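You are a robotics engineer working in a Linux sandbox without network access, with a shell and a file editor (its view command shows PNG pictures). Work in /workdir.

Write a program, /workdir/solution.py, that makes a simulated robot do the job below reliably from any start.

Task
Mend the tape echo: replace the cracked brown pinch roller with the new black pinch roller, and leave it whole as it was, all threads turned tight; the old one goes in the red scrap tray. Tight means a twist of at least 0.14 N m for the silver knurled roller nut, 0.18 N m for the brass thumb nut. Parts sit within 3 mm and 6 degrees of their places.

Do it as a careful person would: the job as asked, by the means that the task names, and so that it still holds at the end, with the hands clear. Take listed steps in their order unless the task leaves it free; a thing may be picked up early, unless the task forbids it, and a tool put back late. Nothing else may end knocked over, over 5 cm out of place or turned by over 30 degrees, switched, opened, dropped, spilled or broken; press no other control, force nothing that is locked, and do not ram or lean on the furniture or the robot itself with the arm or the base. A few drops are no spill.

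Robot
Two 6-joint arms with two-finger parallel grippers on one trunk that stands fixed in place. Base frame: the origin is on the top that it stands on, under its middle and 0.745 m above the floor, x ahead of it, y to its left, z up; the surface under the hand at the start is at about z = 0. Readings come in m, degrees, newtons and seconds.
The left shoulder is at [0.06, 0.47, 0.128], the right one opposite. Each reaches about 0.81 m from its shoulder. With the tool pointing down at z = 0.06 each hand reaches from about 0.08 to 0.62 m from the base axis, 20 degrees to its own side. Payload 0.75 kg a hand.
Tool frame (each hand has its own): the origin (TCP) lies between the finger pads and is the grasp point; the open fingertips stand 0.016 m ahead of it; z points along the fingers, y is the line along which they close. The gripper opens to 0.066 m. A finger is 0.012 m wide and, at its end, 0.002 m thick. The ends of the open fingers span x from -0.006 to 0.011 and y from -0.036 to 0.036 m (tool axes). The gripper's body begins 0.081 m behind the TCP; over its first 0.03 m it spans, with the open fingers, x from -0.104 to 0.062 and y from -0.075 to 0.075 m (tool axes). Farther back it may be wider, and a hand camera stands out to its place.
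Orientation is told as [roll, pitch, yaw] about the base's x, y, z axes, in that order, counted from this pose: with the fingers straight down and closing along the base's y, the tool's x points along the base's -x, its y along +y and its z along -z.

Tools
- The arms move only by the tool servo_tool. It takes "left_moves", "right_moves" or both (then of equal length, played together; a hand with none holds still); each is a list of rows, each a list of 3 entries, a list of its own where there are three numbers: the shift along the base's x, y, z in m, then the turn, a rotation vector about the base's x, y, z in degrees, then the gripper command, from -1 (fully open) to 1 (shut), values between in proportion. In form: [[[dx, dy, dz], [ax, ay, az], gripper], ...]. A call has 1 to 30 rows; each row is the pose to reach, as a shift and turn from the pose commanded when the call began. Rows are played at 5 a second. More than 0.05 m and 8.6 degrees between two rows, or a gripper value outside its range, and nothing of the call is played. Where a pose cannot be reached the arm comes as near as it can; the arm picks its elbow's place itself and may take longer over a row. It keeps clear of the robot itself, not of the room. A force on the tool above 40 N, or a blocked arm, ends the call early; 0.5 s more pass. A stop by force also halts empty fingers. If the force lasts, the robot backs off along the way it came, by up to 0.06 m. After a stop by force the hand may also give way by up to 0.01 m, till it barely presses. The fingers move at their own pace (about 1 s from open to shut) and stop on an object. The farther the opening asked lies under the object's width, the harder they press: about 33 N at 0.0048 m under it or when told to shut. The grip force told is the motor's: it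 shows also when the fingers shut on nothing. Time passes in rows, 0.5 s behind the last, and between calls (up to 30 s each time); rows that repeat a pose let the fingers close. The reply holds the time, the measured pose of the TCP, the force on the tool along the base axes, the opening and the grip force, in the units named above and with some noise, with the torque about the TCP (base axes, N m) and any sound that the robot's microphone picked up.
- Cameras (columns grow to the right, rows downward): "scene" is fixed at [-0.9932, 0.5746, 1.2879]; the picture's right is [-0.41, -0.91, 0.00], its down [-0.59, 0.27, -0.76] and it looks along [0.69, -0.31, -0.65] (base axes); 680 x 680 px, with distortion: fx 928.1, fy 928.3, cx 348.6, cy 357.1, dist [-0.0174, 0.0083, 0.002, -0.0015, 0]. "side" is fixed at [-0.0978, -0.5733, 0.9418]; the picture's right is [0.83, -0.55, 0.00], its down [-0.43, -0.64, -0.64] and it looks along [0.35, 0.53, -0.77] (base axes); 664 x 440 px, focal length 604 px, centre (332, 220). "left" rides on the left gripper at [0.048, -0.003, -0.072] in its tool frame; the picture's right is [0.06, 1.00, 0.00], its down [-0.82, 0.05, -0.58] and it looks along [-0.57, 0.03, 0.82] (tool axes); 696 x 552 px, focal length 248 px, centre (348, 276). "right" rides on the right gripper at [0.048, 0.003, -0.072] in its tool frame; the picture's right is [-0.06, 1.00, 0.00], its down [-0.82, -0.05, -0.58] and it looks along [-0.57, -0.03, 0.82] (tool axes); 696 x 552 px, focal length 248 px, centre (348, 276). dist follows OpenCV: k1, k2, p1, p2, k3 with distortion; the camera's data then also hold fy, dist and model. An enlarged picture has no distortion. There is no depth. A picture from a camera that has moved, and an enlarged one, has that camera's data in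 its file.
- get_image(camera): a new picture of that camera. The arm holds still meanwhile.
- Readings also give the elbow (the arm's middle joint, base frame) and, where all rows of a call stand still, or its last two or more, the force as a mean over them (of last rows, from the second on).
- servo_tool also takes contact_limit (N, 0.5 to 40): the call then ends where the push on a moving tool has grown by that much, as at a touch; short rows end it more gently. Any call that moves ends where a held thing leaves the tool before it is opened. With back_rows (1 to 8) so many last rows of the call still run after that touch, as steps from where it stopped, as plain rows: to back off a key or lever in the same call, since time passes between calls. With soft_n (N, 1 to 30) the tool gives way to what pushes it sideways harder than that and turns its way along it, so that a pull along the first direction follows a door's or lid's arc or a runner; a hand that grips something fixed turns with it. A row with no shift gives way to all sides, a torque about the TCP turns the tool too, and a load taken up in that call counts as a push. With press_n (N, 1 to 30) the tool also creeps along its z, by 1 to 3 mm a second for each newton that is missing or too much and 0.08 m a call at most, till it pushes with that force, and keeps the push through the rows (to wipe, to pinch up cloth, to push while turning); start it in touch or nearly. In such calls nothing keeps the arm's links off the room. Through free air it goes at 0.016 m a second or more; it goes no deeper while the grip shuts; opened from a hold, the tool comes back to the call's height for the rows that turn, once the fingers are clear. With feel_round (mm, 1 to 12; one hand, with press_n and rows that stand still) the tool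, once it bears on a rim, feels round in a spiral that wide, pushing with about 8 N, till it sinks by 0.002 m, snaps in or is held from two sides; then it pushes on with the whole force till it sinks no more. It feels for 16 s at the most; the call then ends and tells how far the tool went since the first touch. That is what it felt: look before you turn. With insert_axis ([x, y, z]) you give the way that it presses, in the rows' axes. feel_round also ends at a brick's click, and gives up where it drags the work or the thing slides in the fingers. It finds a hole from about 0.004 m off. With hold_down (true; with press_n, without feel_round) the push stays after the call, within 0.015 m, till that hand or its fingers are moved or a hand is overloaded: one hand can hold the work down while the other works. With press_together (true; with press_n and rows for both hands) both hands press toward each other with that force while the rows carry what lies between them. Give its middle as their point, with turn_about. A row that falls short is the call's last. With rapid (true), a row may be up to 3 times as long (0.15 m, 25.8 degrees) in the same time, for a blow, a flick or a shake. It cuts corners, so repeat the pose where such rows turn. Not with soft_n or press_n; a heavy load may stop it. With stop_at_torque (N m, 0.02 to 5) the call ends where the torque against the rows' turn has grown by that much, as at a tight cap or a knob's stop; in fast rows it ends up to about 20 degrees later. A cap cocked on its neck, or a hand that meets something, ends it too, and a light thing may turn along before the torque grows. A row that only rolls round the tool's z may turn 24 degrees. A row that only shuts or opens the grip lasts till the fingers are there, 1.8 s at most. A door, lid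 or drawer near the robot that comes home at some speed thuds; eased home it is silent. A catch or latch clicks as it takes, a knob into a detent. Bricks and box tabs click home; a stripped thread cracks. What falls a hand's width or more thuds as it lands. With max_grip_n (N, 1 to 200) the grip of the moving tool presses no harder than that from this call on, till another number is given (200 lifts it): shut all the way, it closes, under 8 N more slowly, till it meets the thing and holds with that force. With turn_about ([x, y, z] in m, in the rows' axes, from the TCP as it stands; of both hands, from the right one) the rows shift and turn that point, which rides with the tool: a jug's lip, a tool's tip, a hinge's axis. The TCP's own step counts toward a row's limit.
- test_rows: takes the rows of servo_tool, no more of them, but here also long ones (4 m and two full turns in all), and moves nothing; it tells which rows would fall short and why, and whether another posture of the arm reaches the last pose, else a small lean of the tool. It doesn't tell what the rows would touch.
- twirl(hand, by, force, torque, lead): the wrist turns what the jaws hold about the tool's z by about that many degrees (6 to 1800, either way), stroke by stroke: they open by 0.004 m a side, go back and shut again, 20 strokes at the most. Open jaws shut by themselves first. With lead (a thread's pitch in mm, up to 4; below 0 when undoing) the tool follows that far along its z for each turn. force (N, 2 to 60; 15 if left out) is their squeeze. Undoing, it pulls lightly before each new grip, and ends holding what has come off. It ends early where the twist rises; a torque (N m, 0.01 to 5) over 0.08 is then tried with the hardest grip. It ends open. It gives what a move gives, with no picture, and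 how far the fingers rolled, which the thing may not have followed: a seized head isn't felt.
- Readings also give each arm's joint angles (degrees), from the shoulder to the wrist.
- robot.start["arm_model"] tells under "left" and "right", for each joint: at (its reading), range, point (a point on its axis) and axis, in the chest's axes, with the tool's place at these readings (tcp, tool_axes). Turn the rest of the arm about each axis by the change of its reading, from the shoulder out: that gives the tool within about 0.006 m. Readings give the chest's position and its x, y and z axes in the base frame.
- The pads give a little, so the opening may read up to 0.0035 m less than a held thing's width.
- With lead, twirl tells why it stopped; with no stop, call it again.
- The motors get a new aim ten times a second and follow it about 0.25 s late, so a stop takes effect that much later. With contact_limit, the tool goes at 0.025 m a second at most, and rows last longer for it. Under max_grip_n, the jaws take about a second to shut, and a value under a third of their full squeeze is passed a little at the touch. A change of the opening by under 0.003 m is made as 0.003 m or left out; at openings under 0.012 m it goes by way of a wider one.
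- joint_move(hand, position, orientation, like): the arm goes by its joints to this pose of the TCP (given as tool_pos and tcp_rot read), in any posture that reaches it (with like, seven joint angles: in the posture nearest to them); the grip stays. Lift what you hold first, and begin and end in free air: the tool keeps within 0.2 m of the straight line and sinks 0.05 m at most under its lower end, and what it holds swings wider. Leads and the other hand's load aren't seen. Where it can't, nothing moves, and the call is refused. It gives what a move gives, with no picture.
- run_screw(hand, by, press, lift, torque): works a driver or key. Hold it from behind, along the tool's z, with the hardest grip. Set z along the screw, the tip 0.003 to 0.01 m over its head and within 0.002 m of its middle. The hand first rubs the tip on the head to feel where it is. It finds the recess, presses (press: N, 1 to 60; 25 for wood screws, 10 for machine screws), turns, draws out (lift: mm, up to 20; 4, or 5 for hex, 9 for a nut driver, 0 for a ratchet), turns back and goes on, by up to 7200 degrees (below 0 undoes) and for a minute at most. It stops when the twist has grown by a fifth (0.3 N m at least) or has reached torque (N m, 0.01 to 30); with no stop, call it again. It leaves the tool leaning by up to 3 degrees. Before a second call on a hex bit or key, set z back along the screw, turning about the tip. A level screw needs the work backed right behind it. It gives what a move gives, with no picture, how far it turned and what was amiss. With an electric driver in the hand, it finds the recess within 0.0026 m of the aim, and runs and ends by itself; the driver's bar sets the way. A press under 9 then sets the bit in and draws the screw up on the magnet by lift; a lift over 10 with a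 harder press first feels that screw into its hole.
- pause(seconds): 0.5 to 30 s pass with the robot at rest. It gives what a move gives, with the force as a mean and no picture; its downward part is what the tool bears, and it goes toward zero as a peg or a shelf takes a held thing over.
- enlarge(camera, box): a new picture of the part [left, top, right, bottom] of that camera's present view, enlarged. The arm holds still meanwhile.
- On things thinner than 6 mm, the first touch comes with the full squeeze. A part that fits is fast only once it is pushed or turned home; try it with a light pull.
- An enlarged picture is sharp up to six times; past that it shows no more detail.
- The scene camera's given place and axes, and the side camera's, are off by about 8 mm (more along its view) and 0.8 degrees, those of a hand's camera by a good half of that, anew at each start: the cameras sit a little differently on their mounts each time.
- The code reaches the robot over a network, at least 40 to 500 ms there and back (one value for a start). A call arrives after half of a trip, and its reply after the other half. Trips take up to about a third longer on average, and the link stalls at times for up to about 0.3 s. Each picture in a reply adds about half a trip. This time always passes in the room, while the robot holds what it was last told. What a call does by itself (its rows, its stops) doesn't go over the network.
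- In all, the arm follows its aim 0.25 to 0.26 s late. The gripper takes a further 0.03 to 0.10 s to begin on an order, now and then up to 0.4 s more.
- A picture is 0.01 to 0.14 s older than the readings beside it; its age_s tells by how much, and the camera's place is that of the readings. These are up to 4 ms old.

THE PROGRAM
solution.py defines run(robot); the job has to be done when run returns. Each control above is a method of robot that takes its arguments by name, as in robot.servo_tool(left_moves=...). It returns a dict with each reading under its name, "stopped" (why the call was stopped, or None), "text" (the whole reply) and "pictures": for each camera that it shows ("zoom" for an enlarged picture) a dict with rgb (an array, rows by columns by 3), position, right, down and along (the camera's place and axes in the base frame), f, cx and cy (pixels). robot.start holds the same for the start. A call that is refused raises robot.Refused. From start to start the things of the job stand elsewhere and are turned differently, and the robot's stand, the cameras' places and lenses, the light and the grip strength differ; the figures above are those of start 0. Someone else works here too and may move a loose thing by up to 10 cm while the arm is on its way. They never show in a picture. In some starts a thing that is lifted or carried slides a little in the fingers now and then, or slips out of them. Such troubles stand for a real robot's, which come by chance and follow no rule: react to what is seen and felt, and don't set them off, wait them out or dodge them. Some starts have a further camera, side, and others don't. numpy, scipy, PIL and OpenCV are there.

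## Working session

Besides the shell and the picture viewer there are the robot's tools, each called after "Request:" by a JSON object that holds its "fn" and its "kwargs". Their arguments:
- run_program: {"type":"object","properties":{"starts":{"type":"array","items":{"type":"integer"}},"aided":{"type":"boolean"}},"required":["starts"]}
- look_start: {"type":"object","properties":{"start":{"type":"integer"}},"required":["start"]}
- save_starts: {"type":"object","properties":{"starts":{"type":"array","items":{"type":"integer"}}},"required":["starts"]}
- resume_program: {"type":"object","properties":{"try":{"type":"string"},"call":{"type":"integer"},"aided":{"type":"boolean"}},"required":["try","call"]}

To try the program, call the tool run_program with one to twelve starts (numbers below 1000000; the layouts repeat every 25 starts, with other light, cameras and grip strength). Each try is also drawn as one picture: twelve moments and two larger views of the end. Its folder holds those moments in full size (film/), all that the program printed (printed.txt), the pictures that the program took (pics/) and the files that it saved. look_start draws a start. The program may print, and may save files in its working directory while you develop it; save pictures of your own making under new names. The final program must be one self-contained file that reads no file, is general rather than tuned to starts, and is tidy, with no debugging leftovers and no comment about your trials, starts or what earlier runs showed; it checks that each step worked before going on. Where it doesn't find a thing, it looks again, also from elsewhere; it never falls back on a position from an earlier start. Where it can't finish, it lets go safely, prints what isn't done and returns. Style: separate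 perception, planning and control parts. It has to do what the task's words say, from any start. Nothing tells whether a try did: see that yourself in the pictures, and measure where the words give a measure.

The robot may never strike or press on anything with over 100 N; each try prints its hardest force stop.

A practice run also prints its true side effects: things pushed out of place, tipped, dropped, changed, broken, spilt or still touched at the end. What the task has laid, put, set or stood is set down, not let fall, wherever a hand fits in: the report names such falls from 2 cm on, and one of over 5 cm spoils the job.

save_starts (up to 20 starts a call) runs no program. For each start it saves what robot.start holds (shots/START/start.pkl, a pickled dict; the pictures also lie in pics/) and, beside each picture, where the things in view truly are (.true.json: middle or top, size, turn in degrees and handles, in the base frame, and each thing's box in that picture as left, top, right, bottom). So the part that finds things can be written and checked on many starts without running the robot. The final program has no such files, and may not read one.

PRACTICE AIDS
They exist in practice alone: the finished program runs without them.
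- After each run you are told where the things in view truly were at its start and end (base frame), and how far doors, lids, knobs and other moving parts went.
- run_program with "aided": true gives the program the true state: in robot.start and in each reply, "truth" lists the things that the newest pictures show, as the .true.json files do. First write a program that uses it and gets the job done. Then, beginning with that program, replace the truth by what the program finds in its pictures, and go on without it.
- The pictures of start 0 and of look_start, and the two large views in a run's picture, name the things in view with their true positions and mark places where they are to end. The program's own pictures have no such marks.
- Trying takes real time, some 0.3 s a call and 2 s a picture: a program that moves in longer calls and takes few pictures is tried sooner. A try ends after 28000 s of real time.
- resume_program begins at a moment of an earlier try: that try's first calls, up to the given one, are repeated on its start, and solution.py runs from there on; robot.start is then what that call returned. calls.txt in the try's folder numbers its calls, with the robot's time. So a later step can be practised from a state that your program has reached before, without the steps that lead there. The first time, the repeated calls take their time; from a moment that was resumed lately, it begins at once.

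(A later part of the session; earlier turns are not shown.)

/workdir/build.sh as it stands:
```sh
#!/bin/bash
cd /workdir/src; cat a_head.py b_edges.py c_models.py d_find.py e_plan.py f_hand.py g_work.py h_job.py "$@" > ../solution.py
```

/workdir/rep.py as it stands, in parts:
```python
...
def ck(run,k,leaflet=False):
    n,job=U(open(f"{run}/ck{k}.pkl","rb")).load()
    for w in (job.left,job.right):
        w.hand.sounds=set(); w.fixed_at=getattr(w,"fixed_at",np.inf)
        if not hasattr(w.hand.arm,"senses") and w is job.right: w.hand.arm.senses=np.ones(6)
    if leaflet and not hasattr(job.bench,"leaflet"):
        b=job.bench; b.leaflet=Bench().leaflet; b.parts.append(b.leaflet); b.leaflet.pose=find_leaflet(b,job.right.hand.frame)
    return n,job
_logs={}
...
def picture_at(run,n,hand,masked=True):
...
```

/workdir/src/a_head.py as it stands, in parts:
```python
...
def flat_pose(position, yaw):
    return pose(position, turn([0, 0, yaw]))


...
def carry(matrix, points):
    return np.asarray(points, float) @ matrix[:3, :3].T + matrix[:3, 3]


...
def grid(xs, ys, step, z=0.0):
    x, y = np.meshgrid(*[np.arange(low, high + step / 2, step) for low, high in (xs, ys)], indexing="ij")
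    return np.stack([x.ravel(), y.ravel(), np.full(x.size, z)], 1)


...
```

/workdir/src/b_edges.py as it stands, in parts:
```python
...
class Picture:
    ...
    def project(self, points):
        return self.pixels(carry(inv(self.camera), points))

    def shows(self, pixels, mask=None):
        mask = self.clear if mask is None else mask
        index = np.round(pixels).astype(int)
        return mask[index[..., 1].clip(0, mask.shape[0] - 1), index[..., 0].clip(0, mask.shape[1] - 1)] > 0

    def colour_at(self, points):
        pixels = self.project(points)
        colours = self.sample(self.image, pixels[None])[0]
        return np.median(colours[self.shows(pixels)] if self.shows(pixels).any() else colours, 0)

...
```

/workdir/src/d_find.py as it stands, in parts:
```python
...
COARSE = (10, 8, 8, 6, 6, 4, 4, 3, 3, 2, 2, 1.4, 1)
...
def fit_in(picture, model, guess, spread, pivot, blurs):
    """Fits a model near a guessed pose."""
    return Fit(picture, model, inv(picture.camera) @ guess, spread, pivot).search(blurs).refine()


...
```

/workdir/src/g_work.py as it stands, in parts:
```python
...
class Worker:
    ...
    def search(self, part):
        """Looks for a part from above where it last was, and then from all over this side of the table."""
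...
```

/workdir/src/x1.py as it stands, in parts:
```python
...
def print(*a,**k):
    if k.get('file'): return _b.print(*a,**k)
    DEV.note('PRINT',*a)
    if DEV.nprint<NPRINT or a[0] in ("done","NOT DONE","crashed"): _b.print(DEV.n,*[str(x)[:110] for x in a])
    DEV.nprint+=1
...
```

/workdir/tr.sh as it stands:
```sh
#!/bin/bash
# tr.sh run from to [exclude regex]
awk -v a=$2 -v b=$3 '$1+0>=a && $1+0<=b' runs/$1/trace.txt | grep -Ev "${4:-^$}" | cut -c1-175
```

```bash
cd /workdir && ./tr.sh 037_start128 194 242 "nudge" | head -90
```

```text
194 458s   DROP lid (0.1 -0.4 136.0 y-0 l0.2)
195 460s  PRINT Setback: the lid slipped out of the fingers
196 461s  grip r (5.7 -0.7 212.1 y-0 l19.9) F[1, 1, -1] Mz0.03 w14.0 g0
197 464s  >search lid
199 469s   travel 2 (11.7 32.2 223.1 y73 l8.5) miss 1.5
200 469s   fit_in deck [3.5 -4.6 8.3 0.0 -0.2 -0.0] m154 s0.48 d0.6
200 469s   fit_in deck [27.7 -7.9 11.9 0.1 6.0 0.0] m148 s0.42 d0.5
200 469s   fit_in lid [0.7 8.4 -0.7 0.0 -0.3 -0.1] m99 s0.83 d0.4
200 469s   fit_in lid [0.7 8.3 -0.7 0.0 -0.2 -0.0] m99 s0.83 d0.4
200 469s   fit_in lid [0.7 8.4 -18.2 0.0 -0.3 -0.1] m99 s0.83 d0.4
200 469s   fit_in lid [-2.8 2.1 -6.5 -0.7 -0.6 -0.2] m76 s0.75 d0.6
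200 469s   fit_in lid [-32.3 30.3 25.1 -22.1 -19.3 -11.8] m80 s0.89 d0.8
200 469s   fit_in lid [1.1 -1.9 -2.3 0.5 2.9 0.3] m87 s0.50 d0.7
200 469s   fit_in lid [-18.1 3.4 15.6 -19.9 -17.2 -2.8] m88 s0.70 d0.5
200 469s   fit_in lid [-5.4 3.4 7.6 -9.1 -5.0 -2.3] m85 s0.50 d0.6
200 469s   fit_in lid [-1.1 -20.1 1.8 7.4 -15.4 -1.2] m58 s0.42 d0.6
200 469s   fit_in lid [2.0 -2.3 -1.1 -1.3 -3.0 -0.2] m45 s0.34 d1.0
200 469s   fit_in lid [-15.1 -0.1 3.6 -20.8 -24.5 -1.5] m80 s0.62 d0.6
200 469s   fit_in lid [-14.8 2.4 3.3 -4.7 -9.2 -1.0] m65 s0.37 d0.9
200 469s   fit_in lid [6.7 10.3 -18.2 0.0 -0.3 -0.1] m99 s0.83 d0.4
200 469s   fit_in lid [6.8 1.5 -18.2 0.1 -0.1 -0.0] m104 s0.98 d0.3
200 469s   fit_in lid [-3.0 -5.3 7.9 8.6 7.1 -4.1] m55 s0.47 d0.5
200 469s   fit_in lid [-8.4 0.3 4.5 0.5 -0.0 0.0] m52 s0.44 d0.5
200 469s   fit_in lid [6.7 -13.6 -18.2 -0.0 -0.3 -0.1] m100 s0.83 d0.4
200 469s   fit_in lid [6.7 -13.6 -18.2 -0.0 -0.3 -0.1] m99 s0.83 d0.4
200 469s   _note lid (133.6 -70.6 36.1 y-6 l29.3)
200 469s  >reach_for lid
201 483s   travel 1 (113.1 -28.3 149.4 y-6 l19.5) miss 1.1
202 483s   fit_in deck [-0.2 0.5 4.2 0.5 0.3 -0.0] m83 s0.85 d1.6
202 483s   fit_in lid [-1.3 1.8 2.3 -0.4 0.4 0.4] m63 s0.49 d0.4
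202 483s   fit_in lid [-3.5 3.3 9.4 8.9 0.6 3.5] m77 s0.60 d0.4
202 483s   _note lid (127.2 -56.2 39.4 y1 l23.3)
204 488s   travel 2 (107.3 -30.5 157.6 y1 l12.4) miss 1.5
205 488s   fit_in deck [0.1 -2.2 1.2 -0.1 0.0 0.1] m112 s0.92 d1.1
205 488s   fit_in lid [0.8 1.0 3.3 -1.1 -0.7 -0.0] m79 s0.62 d0.4
205 488s   _note lid (127.4 -55.5 42.9 y0 l24.5)
206 491s   settle 1 [0.7 0.2 -0.4 0.0 -0.1 0.1]
207 491s   fit_in deck [-0.4 2.3 -1.2 0.1 -0.0 -0.0] m99 s0.89 d1.2
207 491s   fit_in lid [-3.7 2.3 -1.8 1.6 3.8 -0.5] m81 s0.64 d0.3
207 491s   _note lid (121.2 -52.8 38.1 y0 l20.5)
209 495s   settle 2 [0.0 -0.7 -0.5 -0.4 0.0 0.0]
210 495s   fit_in deck [0.4 0.3 0.1 0.0 -0.0 0.0] m71 s0.79 d1.2
210 495s   fit_in lid [-0.1 0.7 1.0 0.5 -2.0 0.3] m79 s0.64 d0.3
210 495s   _note lid (122.6 -51.4 39.3 y1 l21.9)
213 501s   settle 3 [-0.3 0.1 -0.6 0.1 -0.2 0.1]
217 509s   advance 4 of 25.6 left 0.6 r (104.1 -37.6 109.9 y1 l11.6) F[2, 1, 1] Mz-0.03 w65.5 g0
218 511s  grip r (104.6 -37.0 109.7 y1 l11.4) F[2, 2, 1] Mz-0.03 w0.0 g26
218 511s  PRINT Setback: the fingers did not close on the lid
219 512s  grip r (104.0 -36.8 109.6 y1 l11.4) F[0, 0, -1] Mz-0.02 w14.0 g0
220 514s  >reach_for lid
222 517s   travel 2 (104.9 -27.5 158.3 y1 l11.5) miss 0.5
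223 517s   fit_in deck [-0.0 -1.7 1.5 -0.1 0.1 0.0] m89 s0.76 d1.0
223 517s   fit_in lid [3.7 3.3 0.5 -2.4 -0.7 0.2] m76 s0.60 d0.4
223 517s   fit_in lid [1.9 -0.0 -0.2 -0.2 -5.1 -0.6] m80 s0.62 d0.4
223 517s   _note lid (129.1 -51.1 41.5 y0 l26.4)
224 521s   settle 1 [-0.6 0.6 -0.7 0.0 -0.0 -0.1]
225 521s   fit_in deck [-0.7 1.0 -2.2 -0.0 0.0 0.1] m99 s0.89 d1.2
225 521s   fit_in lid [-8.4 1.8 -0.6 -0.0 3.4 0.1] m67 s0.53 d0.4
225 521s   fit_in lid [-3.9 6.5 -10.6 -0.8 0.8 -0.4] m77 s0.61 d0.4
225 521s   _note lid (129.1 -47.7 29.0 y-1 l26.1)
226 524s   settle 1 [-0.1 -0.5 -0.5 -0.0 -0.0 0.3]
227 524s   fit_in deck [0.4 0.3 -0.6 -0.0 -0.0 -0.0] m98 s0.91 d0.9
227 524s   fit_in lid [-3.4 2.9 -0.5 2.8 3.2 -0.6] m75 s0.60 d0.3
227 524s   fit_in lid [-1.5 2.9 -7.2 0.7 3.9 -0.2] m86 s0.68 d0.3
227 524s   _note lid (127.0 -46.0 19.8 y-1 l22.3)
228 527s   settle 1 [-0.0 0.7 0.0 0.1 -0.0 -0.1]
229 527s   fit_in deck [0.1 0.5 0.6 0.0 -0.0 -0.1] m95 s0.90 d0.9
229 527s   fit_in lid [-1.2 0.5 1.3 -0.3 -1.9 1.1] m79 s0.63 d0.3
229 527s   _note lid (127.2 -45.5 21.2 y0 l24.1)
232 533s   settle 3 [0.4 -0.3 0.5 -0.1 -0.0 0.1]
233 533s   fit_in deck [-0.1 -0.2 -0.6 -0.1 0.0 0.1] m96 s0.90 d1.1
233 533s   fit_in lid [-0.0 0.9 0.2 0.9 -2.3 -1.0] m86 s0.69 d0.3
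233 533s   _note lid (129.2 -43.5 21.8 y-0 l25.7)
235 538s   settle 2 [-0.3 0.1 -0.9 -0.1 -0.0 0.0]
239 545s   advance 4 of 25.8 left -0.1 r (105.2 -31.2 90.2 y-0 l11.2) F[2, 2, 0] Mz-0.03 w65.8 g0
240 547s   settle 1 [0.1 0.3 -0.0 -0.1 -0.1 0.1]
241 549s  grip r (104.5 -30.7 90.5 y-0 l11.1) F[0, 1, 0] Mz0.00 w0.0 g26
241 549s  PRINT Setback: the fingers did not close on the lid
242 550s  grip r (104.9 -30.8 90.7 y-0 l11.1) F[0, 0, 0] Mz0.01 w14.0 g0
```

```bash
cd /workdir && ./tr.sh 037_start126 344 412 "nudge" | head -100
```

```text
344 721s   DROP silver roller nut (2.6 -29.6 153.0 y-17 l0.2)
345 723s  PRINT Setback: the silver roller nut slipped out of the fingers
346 724s  grip r (3.0 -30.3 171.2 y-168 l0.2) F[3, 5, 2] Mz0.01 w13.9 g0
347 726s  >search silver roller nut
350 735s   travel 3 (29.1 -12.3 229.6 y42 l8.5) miss 0.9
351 735s   fit_in deck [-1.2 -1.1 -0.7 0.2 -0.3 0.0] m432 s0.99 d0.5
352 735s   fit_in silver roller nut [0.0 0.1 4.0 2.3 5.6 -0.0] m58 s0.85 d0.6
352 735s   _note silver roller nut (0.0 -23.9 102.0 y-0 l0.0)
352 735s  >unscrew silver roller nut
352 735s   >reach_for silver roller nut
354 744s    travel 2 (0.0 -23.9 170.0 y-110 l0.0) miss 0.7
355 744s    fit_in deck [0.5 0.8 0.4 -0.1 0.3 -0.0] m308 s0.98 d0.3
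355 744s    fit_in silver roller nut [-0.3 -0.6 0.9 1.6 -0.4 0.0] m67 s0.85 d0.6
355 744s    _note silver roller nut (-0.2 -24.5 102.9 y-0 l0.0)
357 749s    settle 2 [-0.4 -0.4 -1.1 -0.5 0.6 -0.1]
358 749s    fit_in deck [0.1 0.1 0.2 -0.0 0.0 0.1] m251 s0.99 d0.2
358 749s    fit_in silver roller nut [0.3 0.3 1.5 0.9 -0.3 -0.0] m73 s0.90 d0.3
358 749s    _note silver roller nut (0.1 -24.2 104.4 y-0 l0.0)
360 753s    advance 2 of 14.4 left 0.2 r (0.8 -23.7 122.7 y-110 l1.1) F[0, -1, -1] Mz0.01 w36.8 g0
363 758s    settle 3 [1.3 1.3 -0.4 -0.1 0.2 0.1]
364 760s   grip r (-0.6 -24.9 122.9 y-110 l0.6) F[0, -1, 0] Mz0.01 w23.8 g19
365 762s   <servo_tool> STOP stopped in row 7 (right hand): the force on the tool passed its limit at 40 N (the readings are from after the stop); the commanded pose is now th
365 762s  PRINT Setback: stopped in row 7 (right hand): the force on the tool passed its limit at 40 N (the readings are from after the stop); the commanded pose is now the me
366 763s  grip r (-12.5 -23.2 122.7 y-3 l1.3) F[-1, -1, 0] Mz0.01 w15.9 g0
367 765s  >unscrew silver roller nut
367 765s   >reach_for silver roller nut
369 771s    travel 2 (0.1 -24.2 172.4 y-110 l0.0) miss 0.7
370 771s    fit_in deck [4.4 0.8 -0.4 0.1 -0.0 1.2] m305 s0.99 d0.3
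370 771s    fit_in silver roller nut [-0.1 0.1 -0.2 1.3 0.7 -0.0] m70 s0.90 d0.5
370 771s    _note silver roller nut (-0.0 -24.1 104.2 y-0 l0.0)
371 774s    settle 1 [-0.0 -0.4 0.2 -0.0 0.3 0.0]
372 774s    fit_in deck [0.0 0.3 0.3 -0.1 0.0 0.1] m245 s1.00 d0.2
372 774s    fit_in silver roller nut [-0.1 -0.2 0.1 2.1 0.4 -0.0] m75 s0.93 d0.4
372 774s    _note silver roller nut (-0.1 -24.3 104.3 y-0 l0.0)
375 780s    advance 3 of 14.5 left 0.6 r (0.8 -24.5 122.9 y-110 l0.5) F[1, -1, -1] Mz0.01 w37.1 g0
376 782s    settle 1 [-0.1 0.3 -1.1 -0.1 0.2 0.0]
377 783s   grip r (-0.3 -24.2 123.5 y-110 l0.3) F[1, 1, 0] Mz0.00 w23.5 g19
378 786s   <servo_tool> STOP stopped in row 7 (right hand): the held thing left the tool; the commanded pose is now the measured one 
378 786s  PRINT Setback: stopped in row 7 (right hand): the held thing left the tool; the commanded pose is now the measured one
379 787s  grip r (-9.4 -23.1 124.1 y17 l1.5) F[2, 2, 1] Mz0.00 w13.9 g0
380 789s  >unscrew silver roller nut
380 789s   >reach_for silver roller nut
382 796s    travel 2 (-0.1 -24.3 172.3 y-110 l0.0) miss 1.4
383 796s    fit_in deck [9.0 2.4 -0.1 0.1 -0.1 2.5] m301 s0.98 d0.3
383 796s    fit_in silver roller nut [0.3 1.4 1.5 -2.0 0.8 0.0] m55 s0.81 d0.7
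383 796s    _note silver roller nut (0.2 -22.9 105.8 y-0 l0.0)
384 799s    settle 1 [-0.6 0.3 0.7 -0.0 -0.1 -0.1]
385 799s    fit_in deck [-0.1 0.2 -0.2 -0.1 0.1 0.0] m248 s0.99 d0.2
385 799s    fit_in silver roller nut [-0.0 -1.2 -0.9 1.7 0.4 -0.0] m70 s0.85 d0.4
385 799s    _note silver roller nut (0.2 -24.1 104.9 y-0 l0.0)
388 804s    settle 3 [0.3 -0.1 -0.3 0.4 -0.4 -0.1]
391 809s    advance 3 of 14.3 left -1.0 r (-0.6 -24.7 121.9 y-110 l0.7) F[-1, -1, -1] Mz0.02 w37.1 g0
392 811s    settle 1 [-0.3 -0.3 1.0 0.2 -0.2 -0.2]
393 812s   grip r (0.1 -23.4 121.9 y-110 l0.3) F[0, 1, 1] Mz-0.01 w24.1 g20
394 814s   <servo_tool> STOP stopped in row 7 (right hand): the force on the tool passed its limit at 40 N (the readings are from after the stop); the commanded pose is now th
394 814s  PRINT Setback: stopped in row 7 (right hand): the force on the tool passed its limit at 40 N (the readings are from after the stop); the commanded pose is now the me
395 815s  grip r (-10.5 -20.5 122.6 y-7 l2.3) F[-1, -1, 0] Mz-0.01 w17.1 g0
396 818s  >unscrew silver roller nut
396 818s   >reach_for silver roller nut
398 824s    travel 2 (0.2 -24.1 172.9 y-110 l0.0) miss 1.5
399 824s    fit_in deck [6.3 2.1 0.1 0.1 -0.1 1.8] m314 s0.99 d0.3
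399 824s    fit_in silver roller nut [-0.0 0.3 0.4 5.6 -0.6 -0.0] m72 s0.90 d0.6
399 824s    _note silver roller nut (0.1 -23.8 105.3 y-0 l0.0)
401 828s    settle 2 [-0.1 -0.0 -0.1 0.2 -0.3 -0.2]
402 828s    fit_in deck [-0.1 0.3 0.3 -0.1 0.1 0.1] m240 s0.98 d0.2
402 828s    fit_in silver roller nut [-0.3 -0.5 -1.0 2.8 0.9 -0.0] m77 s0.94 d0.4
402 828s    _note silver roller nut (-0.1 -24.3 104.3 y-0 l0.0)
405 834s    settle 3 [-0.5 0.3 0.4 0.2 -0.6 0.0]
407 838s    advance 2 of 13.6 left -0.3 r (-1.4 -23.5 122.1 y-110 l0.6) F[-2, -2, -3] Mz0.04 w37.1 g0
410 842s    settle 3 [-0.6 -0.6 -0.2 -0.0 -0.0 -0.0]
411 844s   grip r (0.3 -23.4 122.7 y-110 l0.1) F[0, 1, 0] Mz-0.01 w23.5 g20
412 847s   roll q6 -164.4 lead -0.6 r (0.4 -24.8 123.1 y-158 l0.3) F[2, 1, 1] Mz0.03 w23.2 g18
412 847s   stroke 0.866 False
```

```bash
cd /workdir && ./tr.sh 037_start137 422 484 "nudge|fit_in deck" | awk '!/fit_in/ || ++k%6==0' | cut -c1-150 | head -70; grep -h find_leaflet runs/037_start137/trace.txt
```

```text
422 829s   DROP new roller (68.1 -301.5 54.3 y2 l30.1)
423 831s  PRINT Setback: the new roller slipped out of the fingers
424 832s  grip r (69.8 -299.5 75.5 y39 l2.9) F[1, 1, -2] Mz-0.02 w14.1 g0
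425 834s  >search new roller
427 837s   travel 2 (93.8 -284.0 223.7 y41 l8.5) miss 1.8
433 845s   travel 1 (51.2 -277.0 223.7 y133 l8.5) miss 0.8
436 845s   fit_in new roller [-2.5 15.4 5.6 -45.7 -17.1 -0.0] m48 s0.44 d1.7
440 857s   travel 2 (85.5 -326.3 223.7 y-50 l8.5) miss 0.6
445 857s   fit_in new roller [7.1 -9.5 8.9 -27.2 31.5 -0.0] m36 s0.34 d1.1
446 864s   travel 1 (196.0 -293.8 291.5 y13 l14.7) miss 0.8
452 870s   travel 1 (-45.1 -145.9 291.6 y13 l14.7) miss 0.4
455 870s   fit_in new roller [-6.3 7.8 -7.6 -28.6 -36.6 -0.0] m37 s0.34 d2.2
458 876s   travel 1 (25.8 -98.1 290.9 y13 l14.7) miss 0.6
463 876s   fit_in new roller [12.8 -2.3 -6.6 -6.0 -7.3 -0.0] m60 s0.56 d1.6
464 884s   travel 1 (179.7 -482.8 292.9 y13 l14.7) miss 1.4
470 891s   travel 1 (285.5 -323.8 291.3 y13 l14.7) miss 0.5
472 891s   _note new roller (484.1 -121.5 7.3 y0 l12.9)
472 891s  >reach_for new roller
472 891s  PRINT Setback: the right hand has no way to take the new roller
473 903s  >search new roller
475 907s   travel 2 (415.2 -163.6 243.5 y29 l16.5) miss 1.5
477 907s   fit_in new roller [-8.4 10.3 -11.3 15.0 -52.9 -0.0] m45 s0.42 d1.7
481 918s   <servo_tool> STOP stopped in row 22 (right hand): the force on the tool passed its limit at 41 N (the readings are from after the stop); th
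481 918s  PRINT Setback: stopped in row 22 (right hand): the force on the tool passed its limit at 41 N (the readings are from after the stop); the co
482 920s  >search new roller
484 926s   travel 2 (415.2 -163.6 243.5 y29 l16.5) miss 1.3
51 112s  find_leaflet (357.7 -241.7 -0.0 y24 l0.0)
```

```bash
cd /workdir && cp solution.py /tmp/sol_037.py && cat > solution.py <<'EOF'
import numpy as np
from scipy.spatial.transform import Rotation as R
def run(robot):
    def show(tag,r): print(tag,np.round(np.array(r['right_tool_pos'])*1e3,1).tolist(),r['right_joint angles'][-1],r['right_ft_force'],r['right_moment'],r['right_gripper_width'],(r['stopped'] or '')[:50] if 'stopped' in r else '')
    r=robot.start; show('start',r)
    z=(R.from_euler('xyz',r['right_tcp_rot'],degrees=True).as_matrix()@np.diag([-1.,1,-1]))[:,2]
    for k in range(12):
        r=robot.servo_tool(right_moves=[[[0,0,0.00005],(-z*16).tolist(),1]]); show(k,r)
        if r['stopped']: break
EOF
```

```text
(no output)
```

Request:
{"fn": "resume_program", "kwargs": {"try": "037_start126", "call": 364}}

```text
start 126: the program ran to its end; ended at 772 s after 12 calls; force stops 0; side effects: echo roller nut is still touched; picture: runs/038_start126/film.png
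truly, at the start (base frame, m): tape echo deck middle [0.275, -0.13, 0.069], turned -80.0 degrees; new black pinch roller middle [0.253, -0.448, 0.017], turned -53.0 degrees; green deck lid middle [0.298, -0.126, 0.109], turned -80.0 degrees; brass thumb nut middle [0.285, -0.051, 0.13], turned -80.0 degrees; brass thumb nut middle [0.311, -0.201, 0.131], turned -80.0 degrees; echo scrap top [0.232, 0.162, 0.004], turned -75.0 degrees; red scrap tray middle [0.232, 0.162, 0.015], turned -75.0 degrees; spare part board middle [0.232, -0.421, 0.009], turned -105.0 degrees; tape echo leaflet middle [0.593, -0.345, 0.133], turned -93.0 degrees
truly, at the end (base frame, m): tape echo deck middle [0.275, -0.13, 0.069], turned -80.0 degrees; new black pinch roller middle [0.253, -0.448, 0.017], turned -53.0 degrees; white spacer collar middle [0.302, -0.149, 0.093], turned -80.0 degrees; green deck lid middle [0.111, -0.196, 0.039], turned -80.0 degrees; silver knurled roller nut middle [0.302, -0.148, 0.113], turned 147.0 degrees; black head cover middle [0.37, -0.371, 0.023], turned -80.0 degrees; brass thumb nut middle [0.227, -0.198, 0.076], turned 132.0 degrees; brass thumb nut middle [0.234, -0.249, 0.076], turned -80.0 degrees; cracked brown pinch roller middle [0.302, -0.149, 0.081], turned -80.0 degrees; echo scrap top [0.232, 0.162, 0.004], turned -75.0 degrees; yellow tour t-shirt middle [0.357, 0.486, 0.031], its own corners (two of the hem, then the upper outer ends) [[0.368, 0.454, 0.009], [0.375, 0.48, 0.001], [0.443, 0.544, 0.001], [0.257, 0.458, 0.002]], the middle of its top edge [0.34, 0.529, 0.002], 21% lying open; spare part board middle [0.232, -0.421, 0.009], turned -105.0 degrees; red scrap tray middle [0.232, 0.162, 0.015], turned -75.0 degrees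; tape echo leaflet middle [0.593, -0.345, 0.133], turned -93.0 degrees
start [306.1, -158.3, 123.9] 154.2 [-1.4, -1.4, -0.3] [0.0, 0.05, 0.01] 0.0238 
0 [306.2, -158.2, 124.0] 138.8 [0.5, -0.2, 0.6] [-0.11, 0.05, -0.1] 0.0241 
1 [306.1, -158.1, 124.0] 123.1 [1.8, 0.6, 0.6] [-0.12, 0.03, -0.21] 0.0232 
2 [304.7, -156.7, 124.3] 106.2 [-2.8, -1.0, -0.3] [0.09, -0.05, -0.02] 0.0241 
3 [304.3, -157.0, 124.7] 89.8 [-2.5, -0.8, 0.2] [0.17, -0.17, 0.01] 0.0238 
4 [304.1, -157.7, 126.2] 73.6 [-4.4, -3.3, -1.9] [0.12, -0.16, 0.02] 0.0238 
5 [304.1, -158.8, 127.0] 57.8 [-3.4, -4.9, -1.5] [0.11, -0.06, -0.01] 0.0238 
6 [304.9, -158.5, 127.4] 41.5 [-2.7, -3.3, -0.9] [0.05, -0.03, 0.02] 0.0238 
7 [305.0, -159.1, 128.0] 25.9 [-3.6, -5.4, -2.0] [0.12, -0.09, 0.0] 0.0238 
8 [305.5, -158.7, 127.6] 9.9 [-3.2, -5.0, -1.4] [0.03, -0.05, -0.03] 0.0238 
9 [305.4, -158.7, 128.1] -5.8 [-1.6, -3.2, -0.4] [0.0, 0.03, -0.03] 0.0238 
10 [305.5, -158.6, 128.2] -21.2 [-3.9, -3.8, -1.3] [0.13, -0.11, -0.04] 0.0238 
11 [305.9, -158.7, 128.2] -36.9 [-3.2, -3.3, -1.9] [0.11, -0.07, -0.04] 0.0238
```

```bash
cd /workdir && ./build.sh
cat > t98.py <<'EOF'
from rep import *
import re,glob
def ratio(pic,lid,place):
    hp=carry(place,grid((-.003,.003),(-.02,.02),.003,lid.height+lid.HANDLE_HEIGHT))
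    tp=carry(place,lid.face[:,:3]*[.7,.7,1])
    h=pic.colour_at(hp); t=pic.colour_at(tp)
    return h[1]/t[1], t[1]/t[0], t[1]/t[2], pic.shows(pic.project(hp)).mean()
out=[]
for run in sorted(glob.glob('runs/03[456]_*')):
    tr=open(run+'/trace.txt').read().splitlines(); k=0; got=[]
    for l in tr:
        m=re.search(r'CHECKPOINT (\d+)',l)
        if m: k=int(m[1])
        m=re.match(r'(\d+) \d+s +_note lid \((\S+) (\S+) (\S+) y(\S+) l(\S+)\)',l)
        if m and float(m[6])<3: got.append((k,int(m[1]),flat_pose(np.array([float(m[i]) for i in (2,3,4)])/1e3,np.radians(float(m[5])))))
    row=[]
    for k,n,T in got[:6]:
        _,job=ck(run,k); lid=job.bench.lid
        pic=picture_at(run,n,job.right.hand)
        f=fit_in(pic,lid.model,T,[.005,.005,.004,.04,.04,.04],(0,0,lid.height),COARSE[4:])
        if f.share>.8: r=ratio(pic,lid,f.place); row.append(r); out.append(r)
    _logs.clear()
    print(run[5:],np.round(np.array(row)[:,0],2).tolist(),np.round(np.array(row)[:,1].min(),2),np.round(np.array(row)[:,2].min(),2))
o=np.array(out); print(o.min(0),o.max(0))
EOF
timeout 560 python3 t98.py
```

```text
Traceback (most recent call last):
  File "/workdir/t98.py", line 22, in <module>
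    _logs.clear()
    ^^^^^
NameError: name '_logs' is not defined
```

```bash
cd /workdir && ls && wc -l src/*.py && cat build.sh
```

```text
a1.txt
ana.py
build.sh
calib.pkl
devlog.py
discs.pkl
e1.py
e2.py
e3.py
e35.py
e36.py
ed.py
exp_base.py
fit0.py
m.png
meas.py
montage.py
o1.txt
o2.txt
off.py
old
old_e_hand.py
pics
rep.py
runs
shots
solution.py
src
start0
surv.py
t1.py
t10.py
t11.py
t2.py
t20.py
t21.py
t22.py
t23.py
t24.py
t25.py
t26.py
t3.py
t30.py
t31.py
t32.py
t33.py
t34.py
t35.py
t36.py
t37.py
t38.py
t39.py
t4.py
t40.py
t41.py
t42.py
t43.py
t44.py
t45.py
t46.py
t47.py
t48.py
t49.py
t5.py
t50.py
t51.py
t52.py
t53.py
t54.py
t55.py
t56.py
t57.py
t58.py
t59.py
t6.py
t60.py
t61.py
t62.py
t63.py
t64.py
t65.py
t66.py
t67.py
t68.py
t69.py
t7.py
t70.py
t71.py
t72.py
t73.py
t74.py
t75.py
t76.py
t77.py
t78.py
t79.py
t8.py
t80.py
t81.py
t82.py
t83.py
t84.py
t85.py
t86.py
t87.py
t88.py
t89.py
t9.py
t90.py
t91.py
t92.py
t93.py
t94.py
t95.py
t96.py
t97.py
t98.py
t_disc.py
tmp
tr.sh
v.png
v1.png
v2.png
    97 src/a_head.py
   179 src/b_edges.py
   357 src/c_models.py
   199 src/d_find.py
    92 src/dev.py
    36 src/drop.py
   186 src/e_plan.py
   406 src/f_hand.py
   502 src/g_work.py
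   174 src/h_job.py
     4 src/res.py
    23 src/x1.py
    15 src/x2.py
  2270 total
#!/bin/bash
cd /workdir/src; cat a_head.py b_edges.py c_models.py d_find.py e_plan.py f_hand.py g_work.py h_job.py "$@" > ../solution.py
```

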